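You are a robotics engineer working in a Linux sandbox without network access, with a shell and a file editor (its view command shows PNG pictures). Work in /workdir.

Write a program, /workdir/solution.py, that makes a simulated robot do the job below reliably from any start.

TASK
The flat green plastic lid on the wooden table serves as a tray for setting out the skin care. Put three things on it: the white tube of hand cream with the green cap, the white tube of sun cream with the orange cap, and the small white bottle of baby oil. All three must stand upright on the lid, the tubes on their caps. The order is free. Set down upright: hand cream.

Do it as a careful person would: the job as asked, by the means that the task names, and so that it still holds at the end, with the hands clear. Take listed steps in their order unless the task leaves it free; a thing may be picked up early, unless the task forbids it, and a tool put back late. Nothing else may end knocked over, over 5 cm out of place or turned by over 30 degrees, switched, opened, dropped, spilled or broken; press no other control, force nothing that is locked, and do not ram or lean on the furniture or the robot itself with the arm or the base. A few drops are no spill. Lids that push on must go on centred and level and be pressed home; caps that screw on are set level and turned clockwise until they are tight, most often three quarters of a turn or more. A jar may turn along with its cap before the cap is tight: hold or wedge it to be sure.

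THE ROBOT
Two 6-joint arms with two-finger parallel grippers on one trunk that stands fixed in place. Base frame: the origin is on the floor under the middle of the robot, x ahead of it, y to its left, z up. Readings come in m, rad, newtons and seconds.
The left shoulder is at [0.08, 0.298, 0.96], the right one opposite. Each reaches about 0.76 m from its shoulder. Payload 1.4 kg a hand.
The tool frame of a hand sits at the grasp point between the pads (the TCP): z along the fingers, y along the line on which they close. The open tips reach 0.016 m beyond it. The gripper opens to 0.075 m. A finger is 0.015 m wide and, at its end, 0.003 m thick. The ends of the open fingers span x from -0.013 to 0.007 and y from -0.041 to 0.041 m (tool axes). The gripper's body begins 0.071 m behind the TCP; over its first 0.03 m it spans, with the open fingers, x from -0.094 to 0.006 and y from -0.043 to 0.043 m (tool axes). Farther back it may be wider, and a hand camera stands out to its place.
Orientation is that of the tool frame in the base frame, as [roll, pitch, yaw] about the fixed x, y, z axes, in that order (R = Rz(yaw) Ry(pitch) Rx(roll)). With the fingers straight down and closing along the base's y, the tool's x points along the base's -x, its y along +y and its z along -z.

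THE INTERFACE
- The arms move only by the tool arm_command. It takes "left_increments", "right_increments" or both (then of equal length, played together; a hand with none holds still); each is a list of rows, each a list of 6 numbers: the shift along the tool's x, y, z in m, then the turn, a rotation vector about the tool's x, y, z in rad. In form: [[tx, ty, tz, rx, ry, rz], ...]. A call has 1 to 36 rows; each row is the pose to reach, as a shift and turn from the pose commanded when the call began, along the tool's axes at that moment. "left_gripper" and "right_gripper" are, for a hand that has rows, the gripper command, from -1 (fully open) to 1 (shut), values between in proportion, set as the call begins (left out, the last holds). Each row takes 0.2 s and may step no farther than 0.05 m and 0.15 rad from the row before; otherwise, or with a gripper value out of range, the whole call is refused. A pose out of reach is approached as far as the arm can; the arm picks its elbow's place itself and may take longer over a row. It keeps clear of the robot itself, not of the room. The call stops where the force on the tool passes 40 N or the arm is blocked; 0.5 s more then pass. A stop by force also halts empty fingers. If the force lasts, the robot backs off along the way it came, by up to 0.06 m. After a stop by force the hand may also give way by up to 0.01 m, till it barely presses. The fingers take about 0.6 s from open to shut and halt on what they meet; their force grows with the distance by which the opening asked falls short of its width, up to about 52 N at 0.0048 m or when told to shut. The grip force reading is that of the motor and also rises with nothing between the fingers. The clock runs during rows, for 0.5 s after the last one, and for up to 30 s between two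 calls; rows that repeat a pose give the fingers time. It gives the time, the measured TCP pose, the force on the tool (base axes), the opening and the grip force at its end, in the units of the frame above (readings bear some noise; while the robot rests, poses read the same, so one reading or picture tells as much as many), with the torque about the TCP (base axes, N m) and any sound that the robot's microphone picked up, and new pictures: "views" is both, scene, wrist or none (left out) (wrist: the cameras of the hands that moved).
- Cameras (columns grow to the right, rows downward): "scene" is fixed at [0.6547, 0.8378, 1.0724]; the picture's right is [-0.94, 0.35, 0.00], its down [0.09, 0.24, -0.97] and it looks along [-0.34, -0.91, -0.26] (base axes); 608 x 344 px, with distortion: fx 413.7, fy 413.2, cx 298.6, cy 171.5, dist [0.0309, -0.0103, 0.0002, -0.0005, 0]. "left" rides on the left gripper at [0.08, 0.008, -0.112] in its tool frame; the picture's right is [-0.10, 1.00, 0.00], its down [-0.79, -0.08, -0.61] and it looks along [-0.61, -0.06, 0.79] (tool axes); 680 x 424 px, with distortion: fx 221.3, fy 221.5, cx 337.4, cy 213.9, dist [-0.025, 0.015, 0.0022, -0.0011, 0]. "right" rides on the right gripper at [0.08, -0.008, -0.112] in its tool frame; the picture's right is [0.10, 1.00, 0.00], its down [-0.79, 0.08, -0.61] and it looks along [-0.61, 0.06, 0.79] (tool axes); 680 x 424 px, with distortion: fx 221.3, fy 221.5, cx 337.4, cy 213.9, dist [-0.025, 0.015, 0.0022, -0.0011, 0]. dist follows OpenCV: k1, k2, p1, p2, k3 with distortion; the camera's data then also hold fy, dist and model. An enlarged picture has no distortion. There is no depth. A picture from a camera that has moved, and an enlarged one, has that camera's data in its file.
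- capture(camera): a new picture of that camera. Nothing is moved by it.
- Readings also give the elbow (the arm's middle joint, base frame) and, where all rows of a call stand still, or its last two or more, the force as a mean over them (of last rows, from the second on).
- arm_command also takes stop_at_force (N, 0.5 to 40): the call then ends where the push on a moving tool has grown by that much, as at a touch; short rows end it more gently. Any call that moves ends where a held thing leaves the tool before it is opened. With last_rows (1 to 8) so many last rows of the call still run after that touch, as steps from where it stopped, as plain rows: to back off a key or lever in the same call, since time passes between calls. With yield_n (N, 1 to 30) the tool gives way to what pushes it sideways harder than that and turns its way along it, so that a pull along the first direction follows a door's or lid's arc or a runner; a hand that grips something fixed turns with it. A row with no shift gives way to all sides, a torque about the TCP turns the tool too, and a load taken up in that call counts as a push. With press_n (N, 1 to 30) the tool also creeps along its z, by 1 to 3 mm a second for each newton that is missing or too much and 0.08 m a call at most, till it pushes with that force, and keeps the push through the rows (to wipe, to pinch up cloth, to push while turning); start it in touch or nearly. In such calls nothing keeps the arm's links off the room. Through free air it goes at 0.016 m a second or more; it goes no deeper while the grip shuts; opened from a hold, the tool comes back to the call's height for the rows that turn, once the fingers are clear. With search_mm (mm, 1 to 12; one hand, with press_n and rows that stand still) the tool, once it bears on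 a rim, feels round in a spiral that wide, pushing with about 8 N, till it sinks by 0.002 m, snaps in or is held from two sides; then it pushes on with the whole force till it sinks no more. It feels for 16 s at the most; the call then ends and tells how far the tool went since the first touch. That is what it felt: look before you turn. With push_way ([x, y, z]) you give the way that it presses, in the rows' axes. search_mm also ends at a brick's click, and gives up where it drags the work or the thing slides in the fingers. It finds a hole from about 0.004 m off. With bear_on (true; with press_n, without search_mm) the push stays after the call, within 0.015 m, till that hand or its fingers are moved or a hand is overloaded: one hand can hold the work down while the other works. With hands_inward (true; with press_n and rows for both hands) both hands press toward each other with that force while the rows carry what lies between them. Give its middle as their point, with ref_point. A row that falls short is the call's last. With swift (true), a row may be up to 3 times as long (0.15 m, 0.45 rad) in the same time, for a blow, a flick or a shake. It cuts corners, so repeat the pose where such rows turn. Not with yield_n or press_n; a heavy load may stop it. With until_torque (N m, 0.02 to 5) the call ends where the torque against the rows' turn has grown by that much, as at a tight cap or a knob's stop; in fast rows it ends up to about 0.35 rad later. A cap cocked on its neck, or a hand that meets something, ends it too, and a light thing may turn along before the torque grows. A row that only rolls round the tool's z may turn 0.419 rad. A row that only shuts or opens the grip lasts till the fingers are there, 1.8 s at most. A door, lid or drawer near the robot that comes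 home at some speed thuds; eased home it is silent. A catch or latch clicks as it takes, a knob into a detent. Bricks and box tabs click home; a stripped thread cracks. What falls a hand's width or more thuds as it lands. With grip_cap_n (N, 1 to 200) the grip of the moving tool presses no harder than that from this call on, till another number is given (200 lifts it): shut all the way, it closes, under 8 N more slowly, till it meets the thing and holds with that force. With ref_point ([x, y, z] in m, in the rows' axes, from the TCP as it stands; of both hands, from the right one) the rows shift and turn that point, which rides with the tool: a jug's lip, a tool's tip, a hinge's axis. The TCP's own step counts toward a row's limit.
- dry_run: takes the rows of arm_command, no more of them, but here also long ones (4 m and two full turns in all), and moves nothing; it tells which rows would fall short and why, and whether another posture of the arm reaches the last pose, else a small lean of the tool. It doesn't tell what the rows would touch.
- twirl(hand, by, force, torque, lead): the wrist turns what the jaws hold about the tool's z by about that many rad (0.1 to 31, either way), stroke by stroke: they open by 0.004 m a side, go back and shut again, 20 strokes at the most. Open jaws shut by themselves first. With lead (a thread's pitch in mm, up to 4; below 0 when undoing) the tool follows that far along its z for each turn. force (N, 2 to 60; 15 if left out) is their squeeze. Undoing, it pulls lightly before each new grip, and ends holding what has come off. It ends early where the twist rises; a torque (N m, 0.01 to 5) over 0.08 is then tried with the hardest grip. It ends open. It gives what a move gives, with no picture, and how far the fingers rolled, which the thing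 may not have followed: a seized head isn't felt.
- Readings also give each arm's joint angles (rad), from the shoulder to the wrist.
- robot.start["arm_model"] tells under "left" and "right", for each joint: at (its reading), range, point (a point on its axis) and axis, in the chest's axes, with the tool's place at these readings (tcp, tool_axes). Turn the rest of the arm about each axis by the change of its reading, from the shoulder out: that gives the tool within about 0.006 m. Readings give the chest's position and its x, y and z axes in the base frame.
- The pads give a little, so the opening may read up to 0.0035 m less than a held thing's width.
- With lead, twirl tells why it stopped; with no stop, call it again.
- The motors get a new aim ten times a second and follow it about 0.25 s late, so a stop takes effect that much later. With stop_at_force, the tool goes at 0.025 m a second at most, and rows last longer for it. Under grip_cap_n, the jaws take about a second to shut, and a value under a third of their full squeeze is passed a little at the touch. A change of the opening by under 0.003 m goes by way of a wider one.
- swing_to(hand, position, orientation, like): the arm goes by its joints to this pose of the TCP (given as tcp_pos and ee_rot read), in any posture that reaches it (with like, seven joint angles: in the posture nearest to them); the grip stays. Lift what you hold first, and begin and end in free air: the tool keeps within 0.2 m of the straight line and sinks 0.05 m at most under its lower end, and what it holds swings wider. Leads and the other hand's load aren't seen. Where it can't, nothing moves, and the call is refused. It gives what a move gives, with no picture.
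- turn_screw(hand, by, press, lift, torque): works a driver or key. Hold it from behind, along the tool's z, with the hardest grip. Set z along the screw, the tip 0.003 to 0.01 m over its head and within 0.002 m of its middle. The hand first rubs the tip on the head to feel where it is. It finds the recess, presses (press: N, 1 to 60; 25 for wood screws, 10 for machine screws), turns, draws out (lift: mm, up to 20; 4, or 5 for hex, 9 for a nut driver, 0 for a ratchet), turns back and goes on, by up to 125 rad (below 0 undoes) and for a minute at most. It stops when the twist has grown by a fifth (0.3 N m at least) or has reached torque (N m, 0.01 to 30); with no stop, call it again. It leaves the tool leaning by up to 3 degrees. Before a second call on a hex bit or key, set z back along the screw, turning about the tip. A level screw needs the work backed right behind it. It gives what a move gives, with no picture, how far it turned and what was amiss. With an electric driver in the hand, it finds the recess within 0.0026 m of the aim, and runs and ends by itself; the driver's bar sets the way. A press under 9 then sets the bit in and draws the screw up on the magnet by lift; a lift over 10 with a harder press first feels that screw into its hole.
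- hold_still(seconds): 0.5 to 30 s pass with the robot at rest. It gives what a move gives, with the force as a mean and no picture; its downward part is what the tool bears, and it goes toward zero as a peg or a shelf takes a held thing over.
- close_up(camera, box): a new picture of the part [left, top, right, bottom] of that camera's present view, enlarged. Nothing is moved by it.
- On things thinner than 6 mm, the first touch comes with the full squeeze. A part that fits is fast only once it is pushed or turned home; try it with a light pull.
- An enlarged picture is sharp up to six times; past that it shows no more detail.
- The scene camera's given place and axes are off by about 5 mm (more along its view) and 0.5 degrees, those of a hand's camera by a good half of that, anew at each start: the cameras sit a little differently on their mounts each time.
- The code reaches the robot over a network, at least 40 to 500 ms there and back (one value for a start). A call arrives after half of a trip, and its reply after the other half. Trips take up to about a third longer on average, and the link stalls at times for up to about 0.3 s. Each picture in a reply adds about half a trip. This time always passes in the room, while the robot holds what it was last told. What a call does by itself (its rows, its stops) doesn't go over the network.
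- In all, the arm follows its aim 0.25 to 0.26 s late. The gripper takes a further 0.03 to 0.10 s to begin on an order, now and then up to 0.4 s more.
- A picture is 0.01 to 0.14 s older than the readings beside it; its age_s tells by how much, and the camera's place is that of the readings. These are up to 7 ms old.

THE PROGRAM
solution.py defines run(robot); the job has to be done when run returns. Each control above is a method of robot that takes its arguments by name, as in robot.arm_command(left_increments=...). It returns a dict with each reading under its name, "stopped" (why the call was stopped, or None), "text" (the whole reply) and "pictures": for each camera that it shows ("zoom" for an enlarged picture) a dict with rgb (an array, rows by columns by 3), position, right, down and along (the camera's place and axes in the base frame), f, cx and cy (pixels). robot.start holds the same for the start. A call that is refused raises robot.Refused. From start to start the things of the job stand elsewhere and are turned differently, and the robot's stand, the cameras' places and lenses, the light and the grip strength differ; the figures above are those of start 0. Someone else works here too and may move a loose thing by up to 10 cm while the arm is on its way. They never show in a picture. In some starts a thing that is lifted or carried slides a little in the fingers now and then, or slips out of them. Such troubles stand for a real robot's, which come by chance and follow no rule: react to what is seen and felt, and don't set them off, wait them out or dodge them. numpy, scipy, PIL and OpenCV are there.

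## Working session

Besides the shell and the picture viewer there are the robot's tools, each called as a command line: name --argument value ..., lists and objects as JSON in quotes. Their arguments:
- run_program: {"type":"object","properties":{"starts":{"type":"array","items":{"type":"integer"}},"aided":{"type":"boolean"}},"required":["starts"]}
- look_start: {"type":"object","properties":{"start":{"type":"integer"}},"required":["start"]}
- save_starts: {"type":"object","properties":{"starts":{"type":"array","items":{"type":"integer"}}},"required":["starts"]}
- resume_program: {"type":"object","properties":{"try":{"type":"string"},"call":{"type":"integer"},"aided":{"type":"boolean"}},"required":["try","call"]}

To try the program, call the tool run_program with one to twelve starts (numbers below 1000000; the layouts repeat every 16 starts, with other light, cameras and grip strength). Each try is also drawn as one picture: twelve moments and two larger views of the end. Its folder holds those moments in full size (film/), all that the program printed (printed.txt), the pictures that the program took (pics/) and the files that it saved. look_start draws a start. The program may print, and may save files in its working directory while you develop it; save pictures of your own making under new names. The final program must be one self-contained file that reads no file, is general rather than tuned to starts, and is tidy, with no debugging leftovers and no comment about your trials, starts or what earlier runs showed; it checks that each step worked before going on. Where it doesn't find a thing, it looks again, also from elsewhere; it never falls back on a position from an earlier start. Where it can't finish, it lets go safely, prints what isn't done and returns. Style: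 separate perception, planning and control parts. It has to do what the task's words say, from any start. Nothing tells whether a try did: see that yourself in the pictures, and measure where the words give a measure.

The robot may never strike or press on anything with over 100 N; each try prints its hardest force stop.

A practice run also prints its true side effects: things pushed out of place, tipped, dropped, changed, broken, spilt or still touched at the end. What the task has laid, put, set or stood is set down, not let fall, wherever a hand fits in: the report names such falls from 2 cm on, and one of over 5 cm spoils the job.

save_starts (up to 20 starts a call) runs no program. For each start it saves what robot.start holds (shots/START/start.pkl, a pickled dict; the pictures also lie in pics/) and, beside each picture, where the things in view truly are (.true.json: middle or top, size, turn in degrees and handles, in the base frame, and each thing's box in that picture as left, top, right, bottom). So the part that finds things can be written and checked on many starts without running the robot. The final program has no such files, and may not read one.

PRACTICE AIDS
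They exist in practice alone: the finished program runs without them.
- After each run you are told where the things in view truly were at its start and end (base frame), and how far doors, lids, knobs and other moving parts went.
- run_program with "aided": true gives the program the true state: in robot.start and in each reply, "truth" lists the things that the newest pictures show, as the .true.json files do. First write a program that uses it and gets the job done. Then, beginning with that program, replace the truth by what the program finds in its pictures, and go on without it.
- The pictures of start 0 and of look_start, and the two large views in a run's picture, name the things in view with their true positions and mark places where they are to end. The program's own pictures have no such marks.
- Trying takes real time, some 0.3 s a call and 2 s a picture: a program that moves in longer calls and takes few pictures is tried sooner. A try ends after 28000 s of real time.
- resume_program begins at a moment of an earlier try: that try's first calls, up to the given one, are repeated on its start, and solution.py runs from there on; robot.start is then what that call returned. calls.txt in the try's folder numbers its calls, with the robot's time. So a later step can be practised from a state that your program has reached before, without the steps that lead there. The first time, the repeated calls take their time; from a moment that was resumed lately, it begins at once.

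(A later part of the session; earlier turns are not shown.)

```bash
cd /workdir && ls -la . src dev && cat src/1_models.py
```

```text
.:
total 52
drwxr-xr-x  8 agent agent  4096 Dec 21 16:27 .
drwxr-xr-x 22 root  root   4096 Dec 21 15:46 ..
drwxr-xr-x  2 agent agent  4096 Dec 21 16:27 dev
drwxr-xr-x  2 agent agent  4096 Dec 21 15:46 pics
drwxr-xr-x  6 agent agent  4096 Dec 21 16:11 runs
drwxr-xr-x 38 agent agent  4096 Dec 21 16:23 shots
-rw-r--r--  1 agent agent 15211 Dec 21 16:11 solution.py
drwxr-xr-x  2 agent agent  4096 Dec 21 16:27 src
drwxr-xr-x  3 agent agent  4096 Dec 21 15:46 start0

dev:
total 16628
drwxr-xr-x 2 agent agent    4096 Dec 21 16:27 .
drwxr-xr-x 8 agent agent    4096 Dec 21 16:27 ..
-rw-r--r-- 1 agent agent  195414 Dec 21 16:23 col.pkl
-rw-r--r-- 1 agent agent    2615 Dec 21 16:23 col.py
-rw-r--r-- 1 agent agent    1190 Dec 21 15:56 e1.py
-rw-r--r-- 1 agent agent     330 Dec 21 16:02 e2.py
-rw-r--r-- 1 agent agent    1620 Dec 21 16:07 e3.py
-rw-r--r-- 1 agent agent    1623 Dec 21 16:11 e4.py
-rw-r--r-- 1 agent agent    2224 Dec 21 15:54 kin.py
-rw-r--r-- 1 agent agent    1885 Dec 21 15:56 lib.py
-rw-r--r-- 1 agent agent    3145 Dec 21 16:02 lib2.py
-rw-r--r-- 1 agent agent    1741 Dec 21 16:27 load.py
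-rw-r--r-- 1 agent agent 2735361 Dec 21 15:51 m_left0.png
-rw-r--r-- 1 agent agent 2708816 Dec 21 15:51 m_left1.png
-rw-r--r-- 1 agent agent 2657463 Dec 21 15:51 m_right0.png
-rw-r--r-- 1 agent agent 2636951 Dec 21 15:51 m_right1.png
-rw-r--r-- 1 agent agent 2200790 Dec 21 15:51 m_scene0.png
-rw-r--r-- 1 agent agent 2165273 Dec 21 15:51 m_scene1.png
-rw-r--r-- 1 agent agent     597 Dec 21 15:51 mont.py
-rw-r--r-- 1 agent agent    8558 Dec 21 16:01 per0.py
-rw-r--r-- 1 agent agent    1235 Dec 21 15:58 shape.py
-rw-r--r-- 1 agent agent     793 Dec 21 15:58 sheet.py
-rw-r--r-- 1 agent agent     624 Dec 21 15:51 summ.py
-rw-r--r-- 1 agent agent     824 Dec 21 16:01 t1.py
-rw-r--r-- 1 agent agent    1318 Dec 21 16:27 t2.py
-rw-r--r-- 1 agent agent 1630954 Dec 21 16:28 z.png

src:
total 40
drwxr-xr-x 2 agent agent  4096 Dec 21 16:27 .
drwxr-xr-x 8 agent agent  4096 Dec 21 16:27 ..
-rw-r--r-- 1 agent agent  9364 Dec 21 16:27 1_models.py
-rw-r--r-- 1 agent agent 17213 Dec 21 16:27 2_perception.py
"""Stand the hand cream, the sun cream and the baby oil upright on the green lid (the tray).

Perception fits the outlines of known shapes to the pictures. The tray's outline tells where a
hand's camera truly is, which corrects the arm's soft joints. Planning picks the thing, arm,
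grasp and spot that leave the most room. Control looks again before and after every step.
"""
from dataclasses import dataclass

import cv2
import numpy as np
from scipy.spatial.transform import Rotation

# ======================================================================================
# Geometry and models (metres and radians)
# ======================================================================================

UP = np.array([0.0, 0.0, 1.0])
DEG = np.pi / 180
TABLE_Z = 0.752                         # height of the table top
TRAY_HALF = np.array([0.1215, 0.1695])
TRAY_THICK = 0.013
TALLEST = 0.14 + TRAY_THICK             # top of a tube that stands on the tray
FULL_GAP = 0.075


def unit(v):
    return v / np.maximum(np.linalg.norm(v, axis=-1, keepdims=True), 1e-12)


def turn(rotvec):
    return Rotation.from_rotvec(rotvec).as_matrix()


def turn_of(matrix):
    return Rotation.from_matrix(matrix).as_rotvec()


def wrap(angle, period=2 * np.pi):
    return (angle + period / 2) % period - period / 2


def heading(v):
    return np.arctan2(v[..., 1], v[..., 0])


def level_way(angle):
    return np.array([np.cos(angle), np.sin(angle), 0.0])


def ramp(x, low, high):
    return np.clip((x - low) / (high - low), 0, 1)


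class Pose:
    """A place p and axes R. `a @ b` chains two poses or carries points out of the frame a."""

    def __init__(self, p=(0, 0, 0), R=np.eye(3)):
        self.p, self.R = np.array(p, float), np.array(R, float)

    def __matmul__(self, other):
        if isinstance(other, Pose):
            return Pose(self.R @ other.p + self.p, self.R @ other.R)
        return np.asarray(other) @ self.R.T + self.p

    def inv(self):
        return Pose(-self.R.T @ self.p, self.R.T)

    def shifted(self, shift):
        return Pose(self.p + shift, self.R)

    def nudged(self, step):
        """Shifted by step[:3] and turned about its own origin by step[3:]."""
        return Pose(self.p + step[:3], turn(step[3:]) @ self.R)

    def minus(self, other):
        return np.r_[self.p - other.p, turn_of(self.R @ other.R.T)]

    @property
    def lean(self):
        return np.arccos(np.clip(self.R[2, 2], -1, 1))


def standing(xy, yaw=0.0, z=TABLE_Z):
    return Pose([xy[0], xy[1], z], turn(UP * yaw))


def tool_axes(azimuth, tilt):
    """Fingers tilted from straight down toward the azimuth, closing along a level line."""
    z = np.sin(tilt) * level_way(azimuth) - np.cos(tilt) * UP
    y = level_way(azimuth + np.pi / 2)
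    return np.c_[np.cross(y, z), y, z]


class Shape:
    """A surface given as a stack of rings of points."""

    def __init__(self, rings):
        self.rings = rings
        rise = unit(np.diff(rings, axis=0))
        along = np.concatenate([rise[:1], rise[:-1] + rise[1:], rise[-1:]])
        self.normals = unit(np.cross(np.roll(rings, -1, 1) - np.roll(rings, 1, 1), along))

    def rim(self, eye):
        """Points, with their normals, where sight lines from the eye graze the surface."""
        facing = (self.normals * unit(eye - self.rings)).sum(-1)
        both = np.concatenate([self.rings, self.normals], -1)
        found = []
        for f, g, a, b in ((facing[:-1], facing[1:], both[:-1], both[1:]),
                           (facing, np.roll(facing, 1, 1), both, np.roll(both, 1, 1))):
            flips = f * g < 0
            share = (f[flips] / (f[flips] - g[flips]))[:, None]
            found.append(a[flips] * (1 - share) + b[flips] * share)
        found = np.concatenate(found)
        return found[:, :3], unit(found[:, 3:])


@dataclass(eq=False)
class Thing:
    """One of the three things. Its frame is under its foot: z up its axis, x along its width."""
    name: str
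    colour: str             # of the cap or label that tells it from the others
    z: np.ndarray           # heights of its oval sections,
    wide: np.ndarray        # their half widths
    deep: np.ndarray        # and half depths
    band: tuple             # heights between which it is coloured all round

    def __post_init__(self):
        t = np.arange(48) * 2 * np.pi / 48
        self.shape = Shape(np.stack([np.outer(self.wide, np.cos(t)), np.outer(self.deep, np.sin(t)),
                                     np.outer(self.z, np.ones(48))], -1))
        self.height = self.z[-1]
        self.is_tube = self.wide[-1] > 2 * self.deep[-1]
        in_band = (self.z >= self.band[0]) & (self.z <= self.band[1])
        self.band_points = self.shape.rings[in_band, ::2].reshape(-1, 3)
        self.skin = self.shape.rings[2::5, ::6].reshape(-1, 3)

    def distance(self, points):
        """About how far points, given in the thing's frame, lie outside it."""
        z = np.clip(points[..., 2], 0, self.height)
        wide = np.interp(z, self.z[3:], self.wide[3:])
        deep = np.interp(z, self.z[3:], self.deep[3:])
        radial = np.hypot(np.maximum(np.abs(points[..., 0]) - (wide - deep), 0), points[..., 1]) - deep
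        beyond = np.abs(points[..., 2] - z)
        return np.where(beyond > 0, np.hypot(np.maximum(radial, 0), beyond), radial)


def make_tube(name, colour):
    z = np.r_[0, 0.0001, 0.0015, np.linspace(0.004, 0.137, 39), 0.1395, 0.14, 0.14001]
    flat = ramp(z, 0.033, 0.133)
    flat = flat * flat * (3 - 2 * flat)
    radius = np.interp(z, [0, 0.0001, 0.0015, 0.022, 0.025], [0.016, 0.018, 0.0192, 0.0192, 0.02])
    wide, deep = radius + 0.011 * flat, radius - 0.0192 * flat
    wide[-2:], deep[-2:] = (0.0305, 0.03), (0.0005, 0.0001)
    return Thing(name, colour, z, wide, deep, (0.005, 0.02))


def make_bottle(name, colour):
    heights, radii = np.array([
        [0, 0.1, 1.5, 5, 88, 93, 98, 108, 112, 117.5, 118, 134.5, 136, 136.01],
        [16, 19.5, 22.3, 24, 24, 23, 20.5, 13.5, 11.6, 11.6, 13.7, 13.7, 12.2, 9]]) / 1000
    z = np.unique(np.r_[heights, np.arange(0.0083, 0.134, 0.0035)])
    radius = np.interp(z, heights, radii)
    return Thing(name, colour, z, radius, radius, (0.015, 0.023))


def make_tray():
    corner, edge, outward = 0.04, [], []
    centres = (TRAY_HALF - corner) * [(1, 1), (-1, 1), (-1, -1), (1, -1)]
    for k, (centre, following) in enumerate(zip(centres, np.roll(centres, -1, 0))):
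        arc = [level_way(a)[:2] for a in (np.linspace(0, 1, 10) + k) * np.pi / 2]
        side = np.linspace(centre, following, int(np.linalg.norm(following - centre) / 0.006))[1:-1]
        edge += [centre + corner * n for n in arc] + list(side + corner * arc[-1])
        outward += arc + [arc[-1]] * len(side)
    edge, outward = np.array(edge), np.array(outward)
    section = np.array([(4, 0), (0.5, 0), (0, 1), (0, 8), (1.5, 11.5), (5, 13), (12, 13)]) / 1000
    return Shape(np.array([np.c_[edge - inset * outward, np.full(len(edge), z)] for inset, z in section]))


THINGS = (make_tube("hand cream", "green"), make_tube("sun cream", "orange"), make_bottle("baby oil", "teal"))
TRAY = make_tray()

# Sections of a finger in the tool frame: z, least x, greatest x, thickness.
FINGER = np.array([(16, -9, 4, 2), (0, -17, 6, 7), (-16, -24, 6, 12), (-34, -42, 6, 19),
                   (-46, -62, 6, 25), (-55, -94, 6, 29), (-68, -94, 6, 33)]) / 1000
CAMERA_BODY = np.array([0.088, 0.0, -0.12])


def finger_rings(side, gap):
    return np.array([[(x, side * (gap / 2 + y), z) for x, y in ((x0, 0), (x1, 0), (x1, thick), (x0, thick))]
                     for z, x0, x1, thick in FINGER])


def palm_rings():
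    return np.array([[(x, y, z) for x, y in ((-0.094, -half), (x1, -half), (x1, half), (-0.094, half))]
                     for z, x1, half in ((-0.063, 0.008, 0.05), (-0.095, 0.008, 0.05), (-0.24, -0.01, 0.03))])


def hand_balls(gap):
    """The hand with its camera as balls in the tool frame: centres and radii."""
    fingers = np.concatenate([finger_rings(side, gap) for side in (-1, 1)])
    points = np.concatenate([fingers, (fingers + np.roll(fingers, 1, 1)) / 2]).reshape(-1, 3)
    palm = [(x, y, -0.063) for x in np.linspace(-0.094, 0.006, 6) for y in np.linspace(-0.045, 0.045, 7)]
    stalk = np.linspace([0.0, 0.0, -0.122], CAMERA_BODY, 6)
    wrist = [(-0.043, 0, z) for z in (-0.11, -0.15, -0.19, -0.24)]
    radii = np.r_[np.zeros(len(points) + len(palm)), np.full(5, 0.01), 0.022, np.full(4, 0.045)]
    return np.concatenate([points, palm, stalk, wrist]), radii


class Scene:
    """What is known: the tray's pose and those of the things that have been seen at rest."""

    def __init__(self):
        self.tray = None
        self.poses = {}

    def inset(self, points):
        """How far points lie inside the tray's edge, seen from above."""
        return (TRAY_HALF - np.abs(self.tray.inv() @ points)[..., :2]).min(-1)

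    def floor(self, points, margin=0.0):
        """The height of what lies under the points: tray or table."""
        return TABLE_Z + TRAY_THICK * (self.inset(points) > -margin)

    def others(self, thing):
        return [(other, pose) for other, pose in self.poses.items() if other is not thing]

    def stands_on_tray(self, thing):
        pose = self.poses.get(thing)
        return pose is not None and pose.lean < 10 * DEG and self.inset(pose.p) > 0.035
```

```bash
cd /workdir && cat src/2_perception.py
```

```text
# ======================================================================================
# Perception
# ======================================================================================

# Hue (degrees in the plane of log R/G and log B/G), its half width and the least saturation.
COLOURS = {"teal": (181, 19, 0.16), "green": (221, 20, 0.25), "tray": (254, 15, 0.2), "orange": (298, 24, 0.33)}
FIXED = 1e-5


def spread(xy, z, tilt, yaw):
    """How far a pose may be off: standard deviations of its shift and turn."""
    return np.array([xy, xy, z, tilt, tilt, yaw])


def sample(image, pixels):
    flat = pixels.reshape(len(pixels), -1, 2).astype(np.float32)
    values = cv2.remap(image, flat[..., 0], flat[..., 1], cv2.INTER_LINEAR, borderMode=cv2.BORDER_REPLICATE)
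    return values.reshape(pixels.shape[:-1] + image.shape[2:])


class View:
    """An undistorted picture with its colour maps; `pose` is the best guess of the camera's."""

    def __init__(self, picture):
        rgb = np.ascontiguousarray(picture["rgb"])
        self.f, self.centre = picture["f"], np.array([picture["cx"], picture["cy"]])
        self.size = rgb.shape[1::-1]
        axes = np.c_[picture["right"], picture["down"], picture["along"]]
        self.pose = Pose(picture["position"], turn(turn_of(axes)))
        lens = np.array([[self.f, 0, picture["cx"]], [0, picture.get("fy", self.f), picture["cy"]], [0, 0, 1]])
        ideal = lens.copy()
        ideal[1, 1] = self.f
        source = cv2.initUndistortRectifyMap(lens, np.array(picture.get("dist", np.zeros(5))), None, ideal,
                                             self.size, cv2.CV_32FC2)[0]
        rgb = cv2.remap(rgb, source, None, cv2.INTER_CUBIC, borderMode=cv2.BORDER_REPLICATE)
        self.hidden = ((source < 2) | (source > np.array(self.size) - 3)).any(-1).astype(np.uint8)
        self.hidden[[0, -1]] = self.hidden[:, [0, -1]] = 1

        self.rgb = cv2.GaussianBlur(rgb.astype(np.float32), (0, 0), 0.7)
        red, green, blue = cv2.split(self.rgb)
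        self.tone = cv2.merge([(red + green + blue) / 3, 3 * (red - green), 3 * (blue - green)])
        u, v = np.log((red + 10) / (green + 10)), np.log((blue + 10) / (green + 10))
        hue, saturation = np.arctan2(v, u) / DEG, np.hypot(u, v)
        self.colour = {name: (ramp(np.abs(wrap(hue - middle, 360)), half + 4, half - 4)
                              * ramp(saturation, 0.75 * least, 1.25 * least)).astype(np.float32)
                       for name, (middle, half, least) in COLOURS.items()}

    def project(self, points):
        local = self.pose.inv() @ points
        return self.centre + self.f * local[..., :2] / np.maximum(local[..., 2:], 0.005)

    def on_level(self, pixels, z):
        """Where the sight lines of pixels meet the level z; far away if they never do."""
        rays = np.c_[(pixels - self.centre) / self.f, np.ones(len(pixels))] @ self.pose.R.T
        return self.pose.p + rays * (z - self.pose.p[2]) / np.minimum(rays[:, 2:], -1e-3)

    def silhouette(self, rings, grow=0):
        mask = np.zeros(self.size[::-1], np.uint8)
        pixels = (np.clip(self.project(rings), -4000, 4000) * 8).astype(np.int32)
        ahead = (self.pose.inv() @ rings)[..., 2] > 0.005
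        for i in range(len(rings) - 1):
            slab = pixels[i:i + 2][ahead[i:i + 2]]
            if len(slab) > 2:
                cv2.fillConvexPoly(mask, cv2.convexHull(slab), 1, shift=3)
        return cv2.dilate(mask, np.ones((2 * grow + 1,) * 2)) if grow else mask

    def hidden_by(self, placed, behind=None):
        """The mask of what can't be seen: `hidden`, and those placed things that are the nearer."""
        limit = np.inf if behind is None else np.linalg.norm((behind.p - self.pose.p)[:2])
        mask = self.hidden.copy()
        for thing, pose in placed:
            if np.linalg.norm((pose.p - self.pose.p)[:2]) < limit:
                mask |= self.silhouette(pose @ thing.shape.rings[::3, ::4], grow=3)
        return mask


def outline(view, shape, pose):
    """The shape's outline, evenly thinned: its points (own frame), pixels and outward directions."""
    points, normals = shape.rim(pose.inv() @ view.pose.p)
    pixels = view.project(pose @ points)
    _, keep = np.unique(np.floor(pixels / 3) @ [1, 1e5], return_index=True)
    keep = keep[(view.pose.inv() @ pose @ points[keep])[:, 2] > 0.03]
    return points[keep], pixels[keep], unit((normals[keep] @ pose.R.T @ view.pose.R)[:, :2])


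def edge_strength(inside, outside, brightness, of_tray):
    """Contrast between two tones; the tray's edge counts only by its loss of green."""
    step = (outside - inside) / (brightness + 10)
    if of_tray:
        return 0.8 * np.maximum(step[..., 1] + step[..., 2], 0)
    return np.linalg.norm(step, axis=-1)


def find_edges(view, pixels, outward, width, of_tray):
    """For each outline pixel: the offset of the likeliest edge across it, and a weight."""
    steps = np.arange(-2 * width - 3, 2 * width + 3.01, 0.5)
    lines = pixels[:, None] + steps[:, None] * outward[:, None]
    sideways = outward[:, None, ::-1] * [1, -1]
    tone = sum(sample(view.tone, lines + k * sideways) for k in (-1.5, 0, 1.5)) / 3
    strength = edge_strength(tone[:, :-4], tone[:, 4:], tone[..., :1].mean(1, keepdims=True), of_tray)
    steps = steps[3:-3]
    before, here, after = strength[:, :-2], strength[:, 1:-1], strength[:, 2:]
    weight = ((here >= before) & (here > after)) * here ** 2 / (here ** 2 + 0.12 ** 2)
    likely = weight * (here / (here.max(1, keepdims=True) + 1e-6)) ** 0.3 / (1 + (steps / width) ** 2)
    best = np.arange(len(pixels)), likely.argmax(1)
    peak = 0.25 * (before - after)[best] / np.minimum((before + after - 2 * here)[best], -1e-6)
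    return steps[best[1]] + np.clip(peak, -0.5, 0.5), weight[best]


@dataclass
class Body:
    """A shape to be fitted: its expected pose, how far that may be off, and what hides it."""
    shape: Shape
    pose: Pose
    spread: np.ndarray
    hidden: np.ndarray
    support: float = 0.0    # after the fit: share of its visible outline that lies on an edge,
    seen: float = 0.0       # and share of its outline that is visible


def fit_outlines(view, bodies, camera_spread=np.full(6, FIXED), expected=None, widths=(5, 3, 2, 1.5, 1.5)):
    """Moves the bodies and the view's camera until the outlines lie on the picture's edges."""
    movers = [view] + bodies
    priors = [expected or view.pose] + [body.pose for body in bodies]
    scale = np.concatenate([camera_spread] + [body.spread for body in bodies])
    for width in widths:
        rows, offsets, weights = [np.zeros((0, len(scale)))], [[]], [[]]
        for k, body in enumerate(bodies, 1):
            points, pixels, outward = outline(view, body.shape, body.pose)
            visible = sample(body.hidden, pixels) == 0 if len(points) else np.zeros(1, bool)
            body.support, body.seen = 0.0, visible.mean()
            if visible.sum() < 5:
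                continue
            points, outward = body.pose @ points[visible], outward[visible]
            offset, weight = find_edges(view, pixels[visible], outward, width, body.shape is TRAY)
            body.support = (weight * ramp(np.abs(offset), 2.5, 1.0)).mean()
            local = view.pose.inv() @ points
            pull = np.c_[outward, -(outward * local[:, :2]).sum(1) / local[:, 2]] * view.f / local[:, 2:]
            pull = pull @ view.pose.R.T
            row = np.zeros((len(points), len(scale)))
            row[:, :6] = -np.c_[pull, np.cross(points - view.pose.p, pull)]
            row[:, 6 * k:6 * k + 6] = np.c_[pull, np.cross(points - body.pose.p, pull)]
            rows.append(row), offsets.append(offset), weights.append(weight)
        rows, offsets, weights = np.vstack(rows) * scale, np.concatenate(offsets), np.concatenate(weights)
        drift = np.concatenate([mover.pose.minus(prior) for mover, prior in zip(movers, priors)]) / scale
        step = np.zeros(len(scale))
        for _ in range(4):
            robust = weights / (1 + ((offsets - rows @ step) / (0.7 * width)) ** 2) ** 2 / (1 + 0.5 * width) ** 2
            step = np.linalg.solve(rows.T @ (rows * robust[:, None]) + np.eye(len(scale)),
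                                   rows.T @ (robust * offsets) - drift)
        for mover, nudge in zip(movers, (step * scale).reshape(-1, 6)):
            mover.pose = mover.pose.nudged(nudge)


def grid(*ranges):
    """All combinations of (reach, step) ranges about zero, one to a row."""
    axes = [np.arange(-round(reach / step), round(reach / step) + 1) * step for reach, step in ranges]
    return np.stack(np.meshgrid(*axes, indexing="ij"), -1).reshape(-1, len(axes))


def tray_match(view, hidden, pixels, outward):
    """How well sets of outline pixels have the tray's colour just inside and not just outside."""
    green = view.colour["tray"]
    step = sum(sample(green, pixels - k * outward) - sample(green, pixels + k * outward) for k in (2, 5)) / 2
    return (step * (sample(hidden, pixels) == 0)).mean(-1)


def search_tray(view, hidden):
    """A rough pose of the tray anywhere on the table, from the view laid flat."""
    cell, span = 0.008, 0.24
    cells = grid((0.52, cell), (0.88, cell)).reshape(131, 221, 2) + [0.6, 0.0]
    points = np.dstack([cells, np.full(cells.shape[:2], TABLE_Z + TRAY_THICK)])
    pixels = view.project(points)
    evidence = (2 * sample(view.colour["tray"], pixels) - 1) * (sample(hidden, pixels) == 0)
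    patch = grid((span, cell), (span, cell))
    best = (0.25 * 4 * TRAY_HALF.prod() / cell ** 2, None)
    for yaw in np.arange(-90, 90, 4) * DEG:
        outside = (np.abs(patch @ turn(UP * yaw)[:2, :2]) - TRAY_HALF).max(1)
        kernel = np.where(outside < 0, 1.0, -1.0 * (outside < 0.024)).reshape(61, 61)
        score = cv2.filter2D(evidence.astype(np.float32), -1, kernel, borderType=cv2.BORDER_CONSTANT)
        if score.max() > best[0]:
            best = (score.max(), standing(cells[np.unravel_index(score.argmax(), score.shape)], yaw))
    return best[1]


def aim_at_tray(view, tray, hidden, doubt):
    """Turns the view's camera, by up to thrice the doubt, so that the tray roughly matches."""
    points, _, outward = outline(view, TRAY, tray)
    if len(points) < 10:
        return
    turns = grid(*[(3 * doubt, step * DEG) for step in (0.75, 0.75, 2.0)])
    local = (view.pose.inv() @ tray @ points[::3]) @ turn(turns)
    pixels = view.centre + view.f * local[..., :2] / np.maximum(local[..., 2:], 0.005)
    score = tray_match(view, hidden, pixels, outward[::3]) - 0.004 * ((turns / doubt) ** 2).sum(1)
    view.pose = view.pose @ Pose(R=turn(turns[score.argmax()]))


def locate_camera(view, scene, camera_spread, placed):
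    """Fits the view's camera to the tray, or else the tray anew. Tells whether the tray is seen."""
    expected = view.pose
    hidden = view.hidden_by(placed)
    widths = (10, 7, 5, 3, 2, 1.5, 1.5)
    anchored, best = expected, 0.0
    if scene.tray is not None:
        aim_at_tray(view, scene.tray, hidden, camera_spread[3])
        tray = Body(TRAY, scene.tray, np.full(6, FIXED), hidden)
        fit_outlines(view, [tray], camera_spread, expected, widths)
        likely = np.linalg.norm(view.pose.minus(expected) / camera_spread) < 4.5
        if likely and tray.seen > 0.12 and tray.support > 0.45:
            anchored, best = view.pose, tray.support
    if best < 0.7:
        view.pose = expected
        guess = search_tray(view, hidden)
        if guess is not None:
            tray = Body(TRAY, guess, spread(0.03, FIXED, FIXED, 8 * DEG), hidden)
            fit_outlines(view, [tray], camera_spread, expected, (14,) + widths)
            if tray.seen > 0.3 and tray.support > max(0.5, best + 0.15):
                scene.tray = tray.pose
                return True
    view.pose = anchored
    return best > 0


def band_colour(view, thing, pose, shifts, hidden):
    """The share of the thing's coloured band that shows that colour, for each shift of its pose."""
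    points = thing.band_points
    facing = (unit(points * [1, 1, 0]) * unit(pose.inv() @ view.pose.p - points)).sum(1)
    pixels = view.project(pose @ points[facing >= 0.5 * facing.max()] + shifts[:, None])
    visible = sample(hidden, pixels) == 0
    return (sample(view.colour[thing.colour], pixels) * visible).sum(1) / (visible.sum(1) + 2)


def crimp_colour(view, thing, pose, shifts):
    """The same for the coloured crimp at the top of a tube."""
    crimp = np.linspace([-0.028, 0, thing.height - 0.002], [0.028, 0, thing.height - 0.002], 12)
    return sample(view.colour[thing.colour], view.project(pose @ crimp + shifts[:, None])).mean(1)


def thing_match(view, thing, pose, shifts, hidden):
    """How well the thing, at each shift of the pose, matches by outline and by colour."""
    points, _, outward = outline(view, thing.shape, pose)
    if len(points) < 10:
        return np.zeros(len(shifts))
    pixels = view.project(pose @ points[::2] + shifts[:, None])
    across = outward[::2] * max(1.5, 0.002 * view.f / np.linalg.norm(pose.p - view.pose.p))
    inside, outside = sample(view.tone, pixels - across), sample(view.tone, pixels + across)
    strength = edge_strength(inside, outside, (inside + outside)[..., :1] / 2, False)
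    visible = sample(hidden, pixels) == 0
    score = np.where(visible, strength / (strength + 0.3), 0.25).mean(1)
    score += 0.25 * band_colour(view, thing, pose, shifts, hidden)
    return score + 0.1 * crimp_colour(view, thing, pose, shifts) if thing.is_tube else score


def colour_seeds(view, thing):
    """Places on the table under the largest patches of the thing's colour."""
    patches = ((view.colour[thing.colour] > 0.5) & (view.hidden == 0)).astype(np.uint8)
    _, _, stats, middles = cv2.connectedComponentsWithStats(cv2.morphologyEx(patches, cv2.MORPH_CLOSE, np.ones((3, 3))))
    places = view.on_level(middles[1:], TABLE_Z + 0.022)
    area = stats[1:, cv2.CC_STAT_AREA] * (np.linalg.norm(places - view.pose.p, axis=1) / view.f) ** 2
    plausible = (area > 2e-5) & (np.abs(places[:, 0] - 0.58) < 0.36) & (np.abs(places[:, 1]) < 0.65)
    return list(places[plausible][np.argsort(-area[plausible])][:3])


def upright_guesses(view, scene, thing, seed, hidden):
    """The best match near the seed for each way that the thing may be turned: (score, pose)."""
    away = level_way(heading(seed - view.pose.p))
    shifts = grid((0.036, 0.003), (0.012, 0.002)) @ [away, np.cross(UP, away)]
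    foot = seed + 0.012 * away
    for yaw in np.arange(0, 180, 15) * DEG if thing.is_tube else [0.0]:
        pose = standing(foot, yaw, scene.floor(foot))
        score = thing_match(view, thing, pose, shifts, hidden)
        yield score.max(), pose.shifted(shifts[score.argmax()])


def confirm(view, thing, pose, pose_spread, hidden):
    """Fits the thing from that pose on. Gives (quality, pose); the quality is 0 if it isn't there."""
    body = Body(thing.shape, pose, pose_spread, hidden)
    fit_outlines(view, [body])
    here = np.zeros((1, 3))
    colour = band_colour(view, thing, body.pose, here, hidden)[0]
    if body.seen < 0.5 or body.support < 0.35 or colour < 0.15:
        return 0.0, body.pose
    crimp = crimp_colour(view, thing, body.pose, here)[0] if thing.is_tube else 0.0
    return body.support + 0.25 * colour + 0.1 * crimp - 0.3 * (1 - body.seen), body.pose


def find_thing(view, scene, thing):
    """The thing's pose in this view, where it was or anywhere else, with a quality; or (0, None)."""
    on_table = spread(0.01, FIXED, FIXED, 10 * DEG if thing.is_tube else FIXED)
    others = scene.others(thing)
    best = (0.0, None)
    if thing in scene.poses:
        known = scene.poses[thing]
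        best = confirm(view, thing, known, on_table, view.hidden_by(others, known))
        best = (best[0] + 0.03, best[1]) if best[0] else (0.0, None)
    if best[0] < 0.85:
        guesses = []
        for seed in colour_seeds(view, thing):
            hidden = view.hidden_by(others, Pose(seed))
            guesses += [guess + (hidden,) for guess in upright_guesses(view, scene, thing, seed, hidden)]
        for _, pose, hidden in sorted(guesses, key=lambda guess: -guess[0])[:4]:
            best = max(best, confirm(view, thing, pose, on_table, hidden), key=lambda found: found[0])
    return best


def hide_hand(view, hand, gap):
    for rings in (finger_rings(-1, gap), finger_rings(1, gap), palm_rings()):
        view.hidden |= view.silhouette(hand @ rings, grow=4)


def finger_offset(view, hand, gap):
    """How far, along the tool's y, the open fingers lie from where the camera's data put them."""
    shifts = grid((0.008, 0.00025))
    score = np.zeros(len(shifts))
    for side in (-1, 1):
        rings = finger_rings(side, gap)[:4]
        for corner, outward in ((0, -side), (2, side)):
            edge = np.concatenate([np.linspace(a, b, 6) for a, b in zip(rings[:-1, corner], rings[1:, corner])])
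            inside, outside = (sample(view.tone, view.project(hand @ (edge + (shifts + k)[:, None] * [0, 1, 0])))[..., 0]
                               for k in (-0.0015 * outward, 0.0015 * outward))
            score += ((outside - inside) / (outside + inside + 20)).mean(1)
    return shifts[score.argmax(), 0]
```

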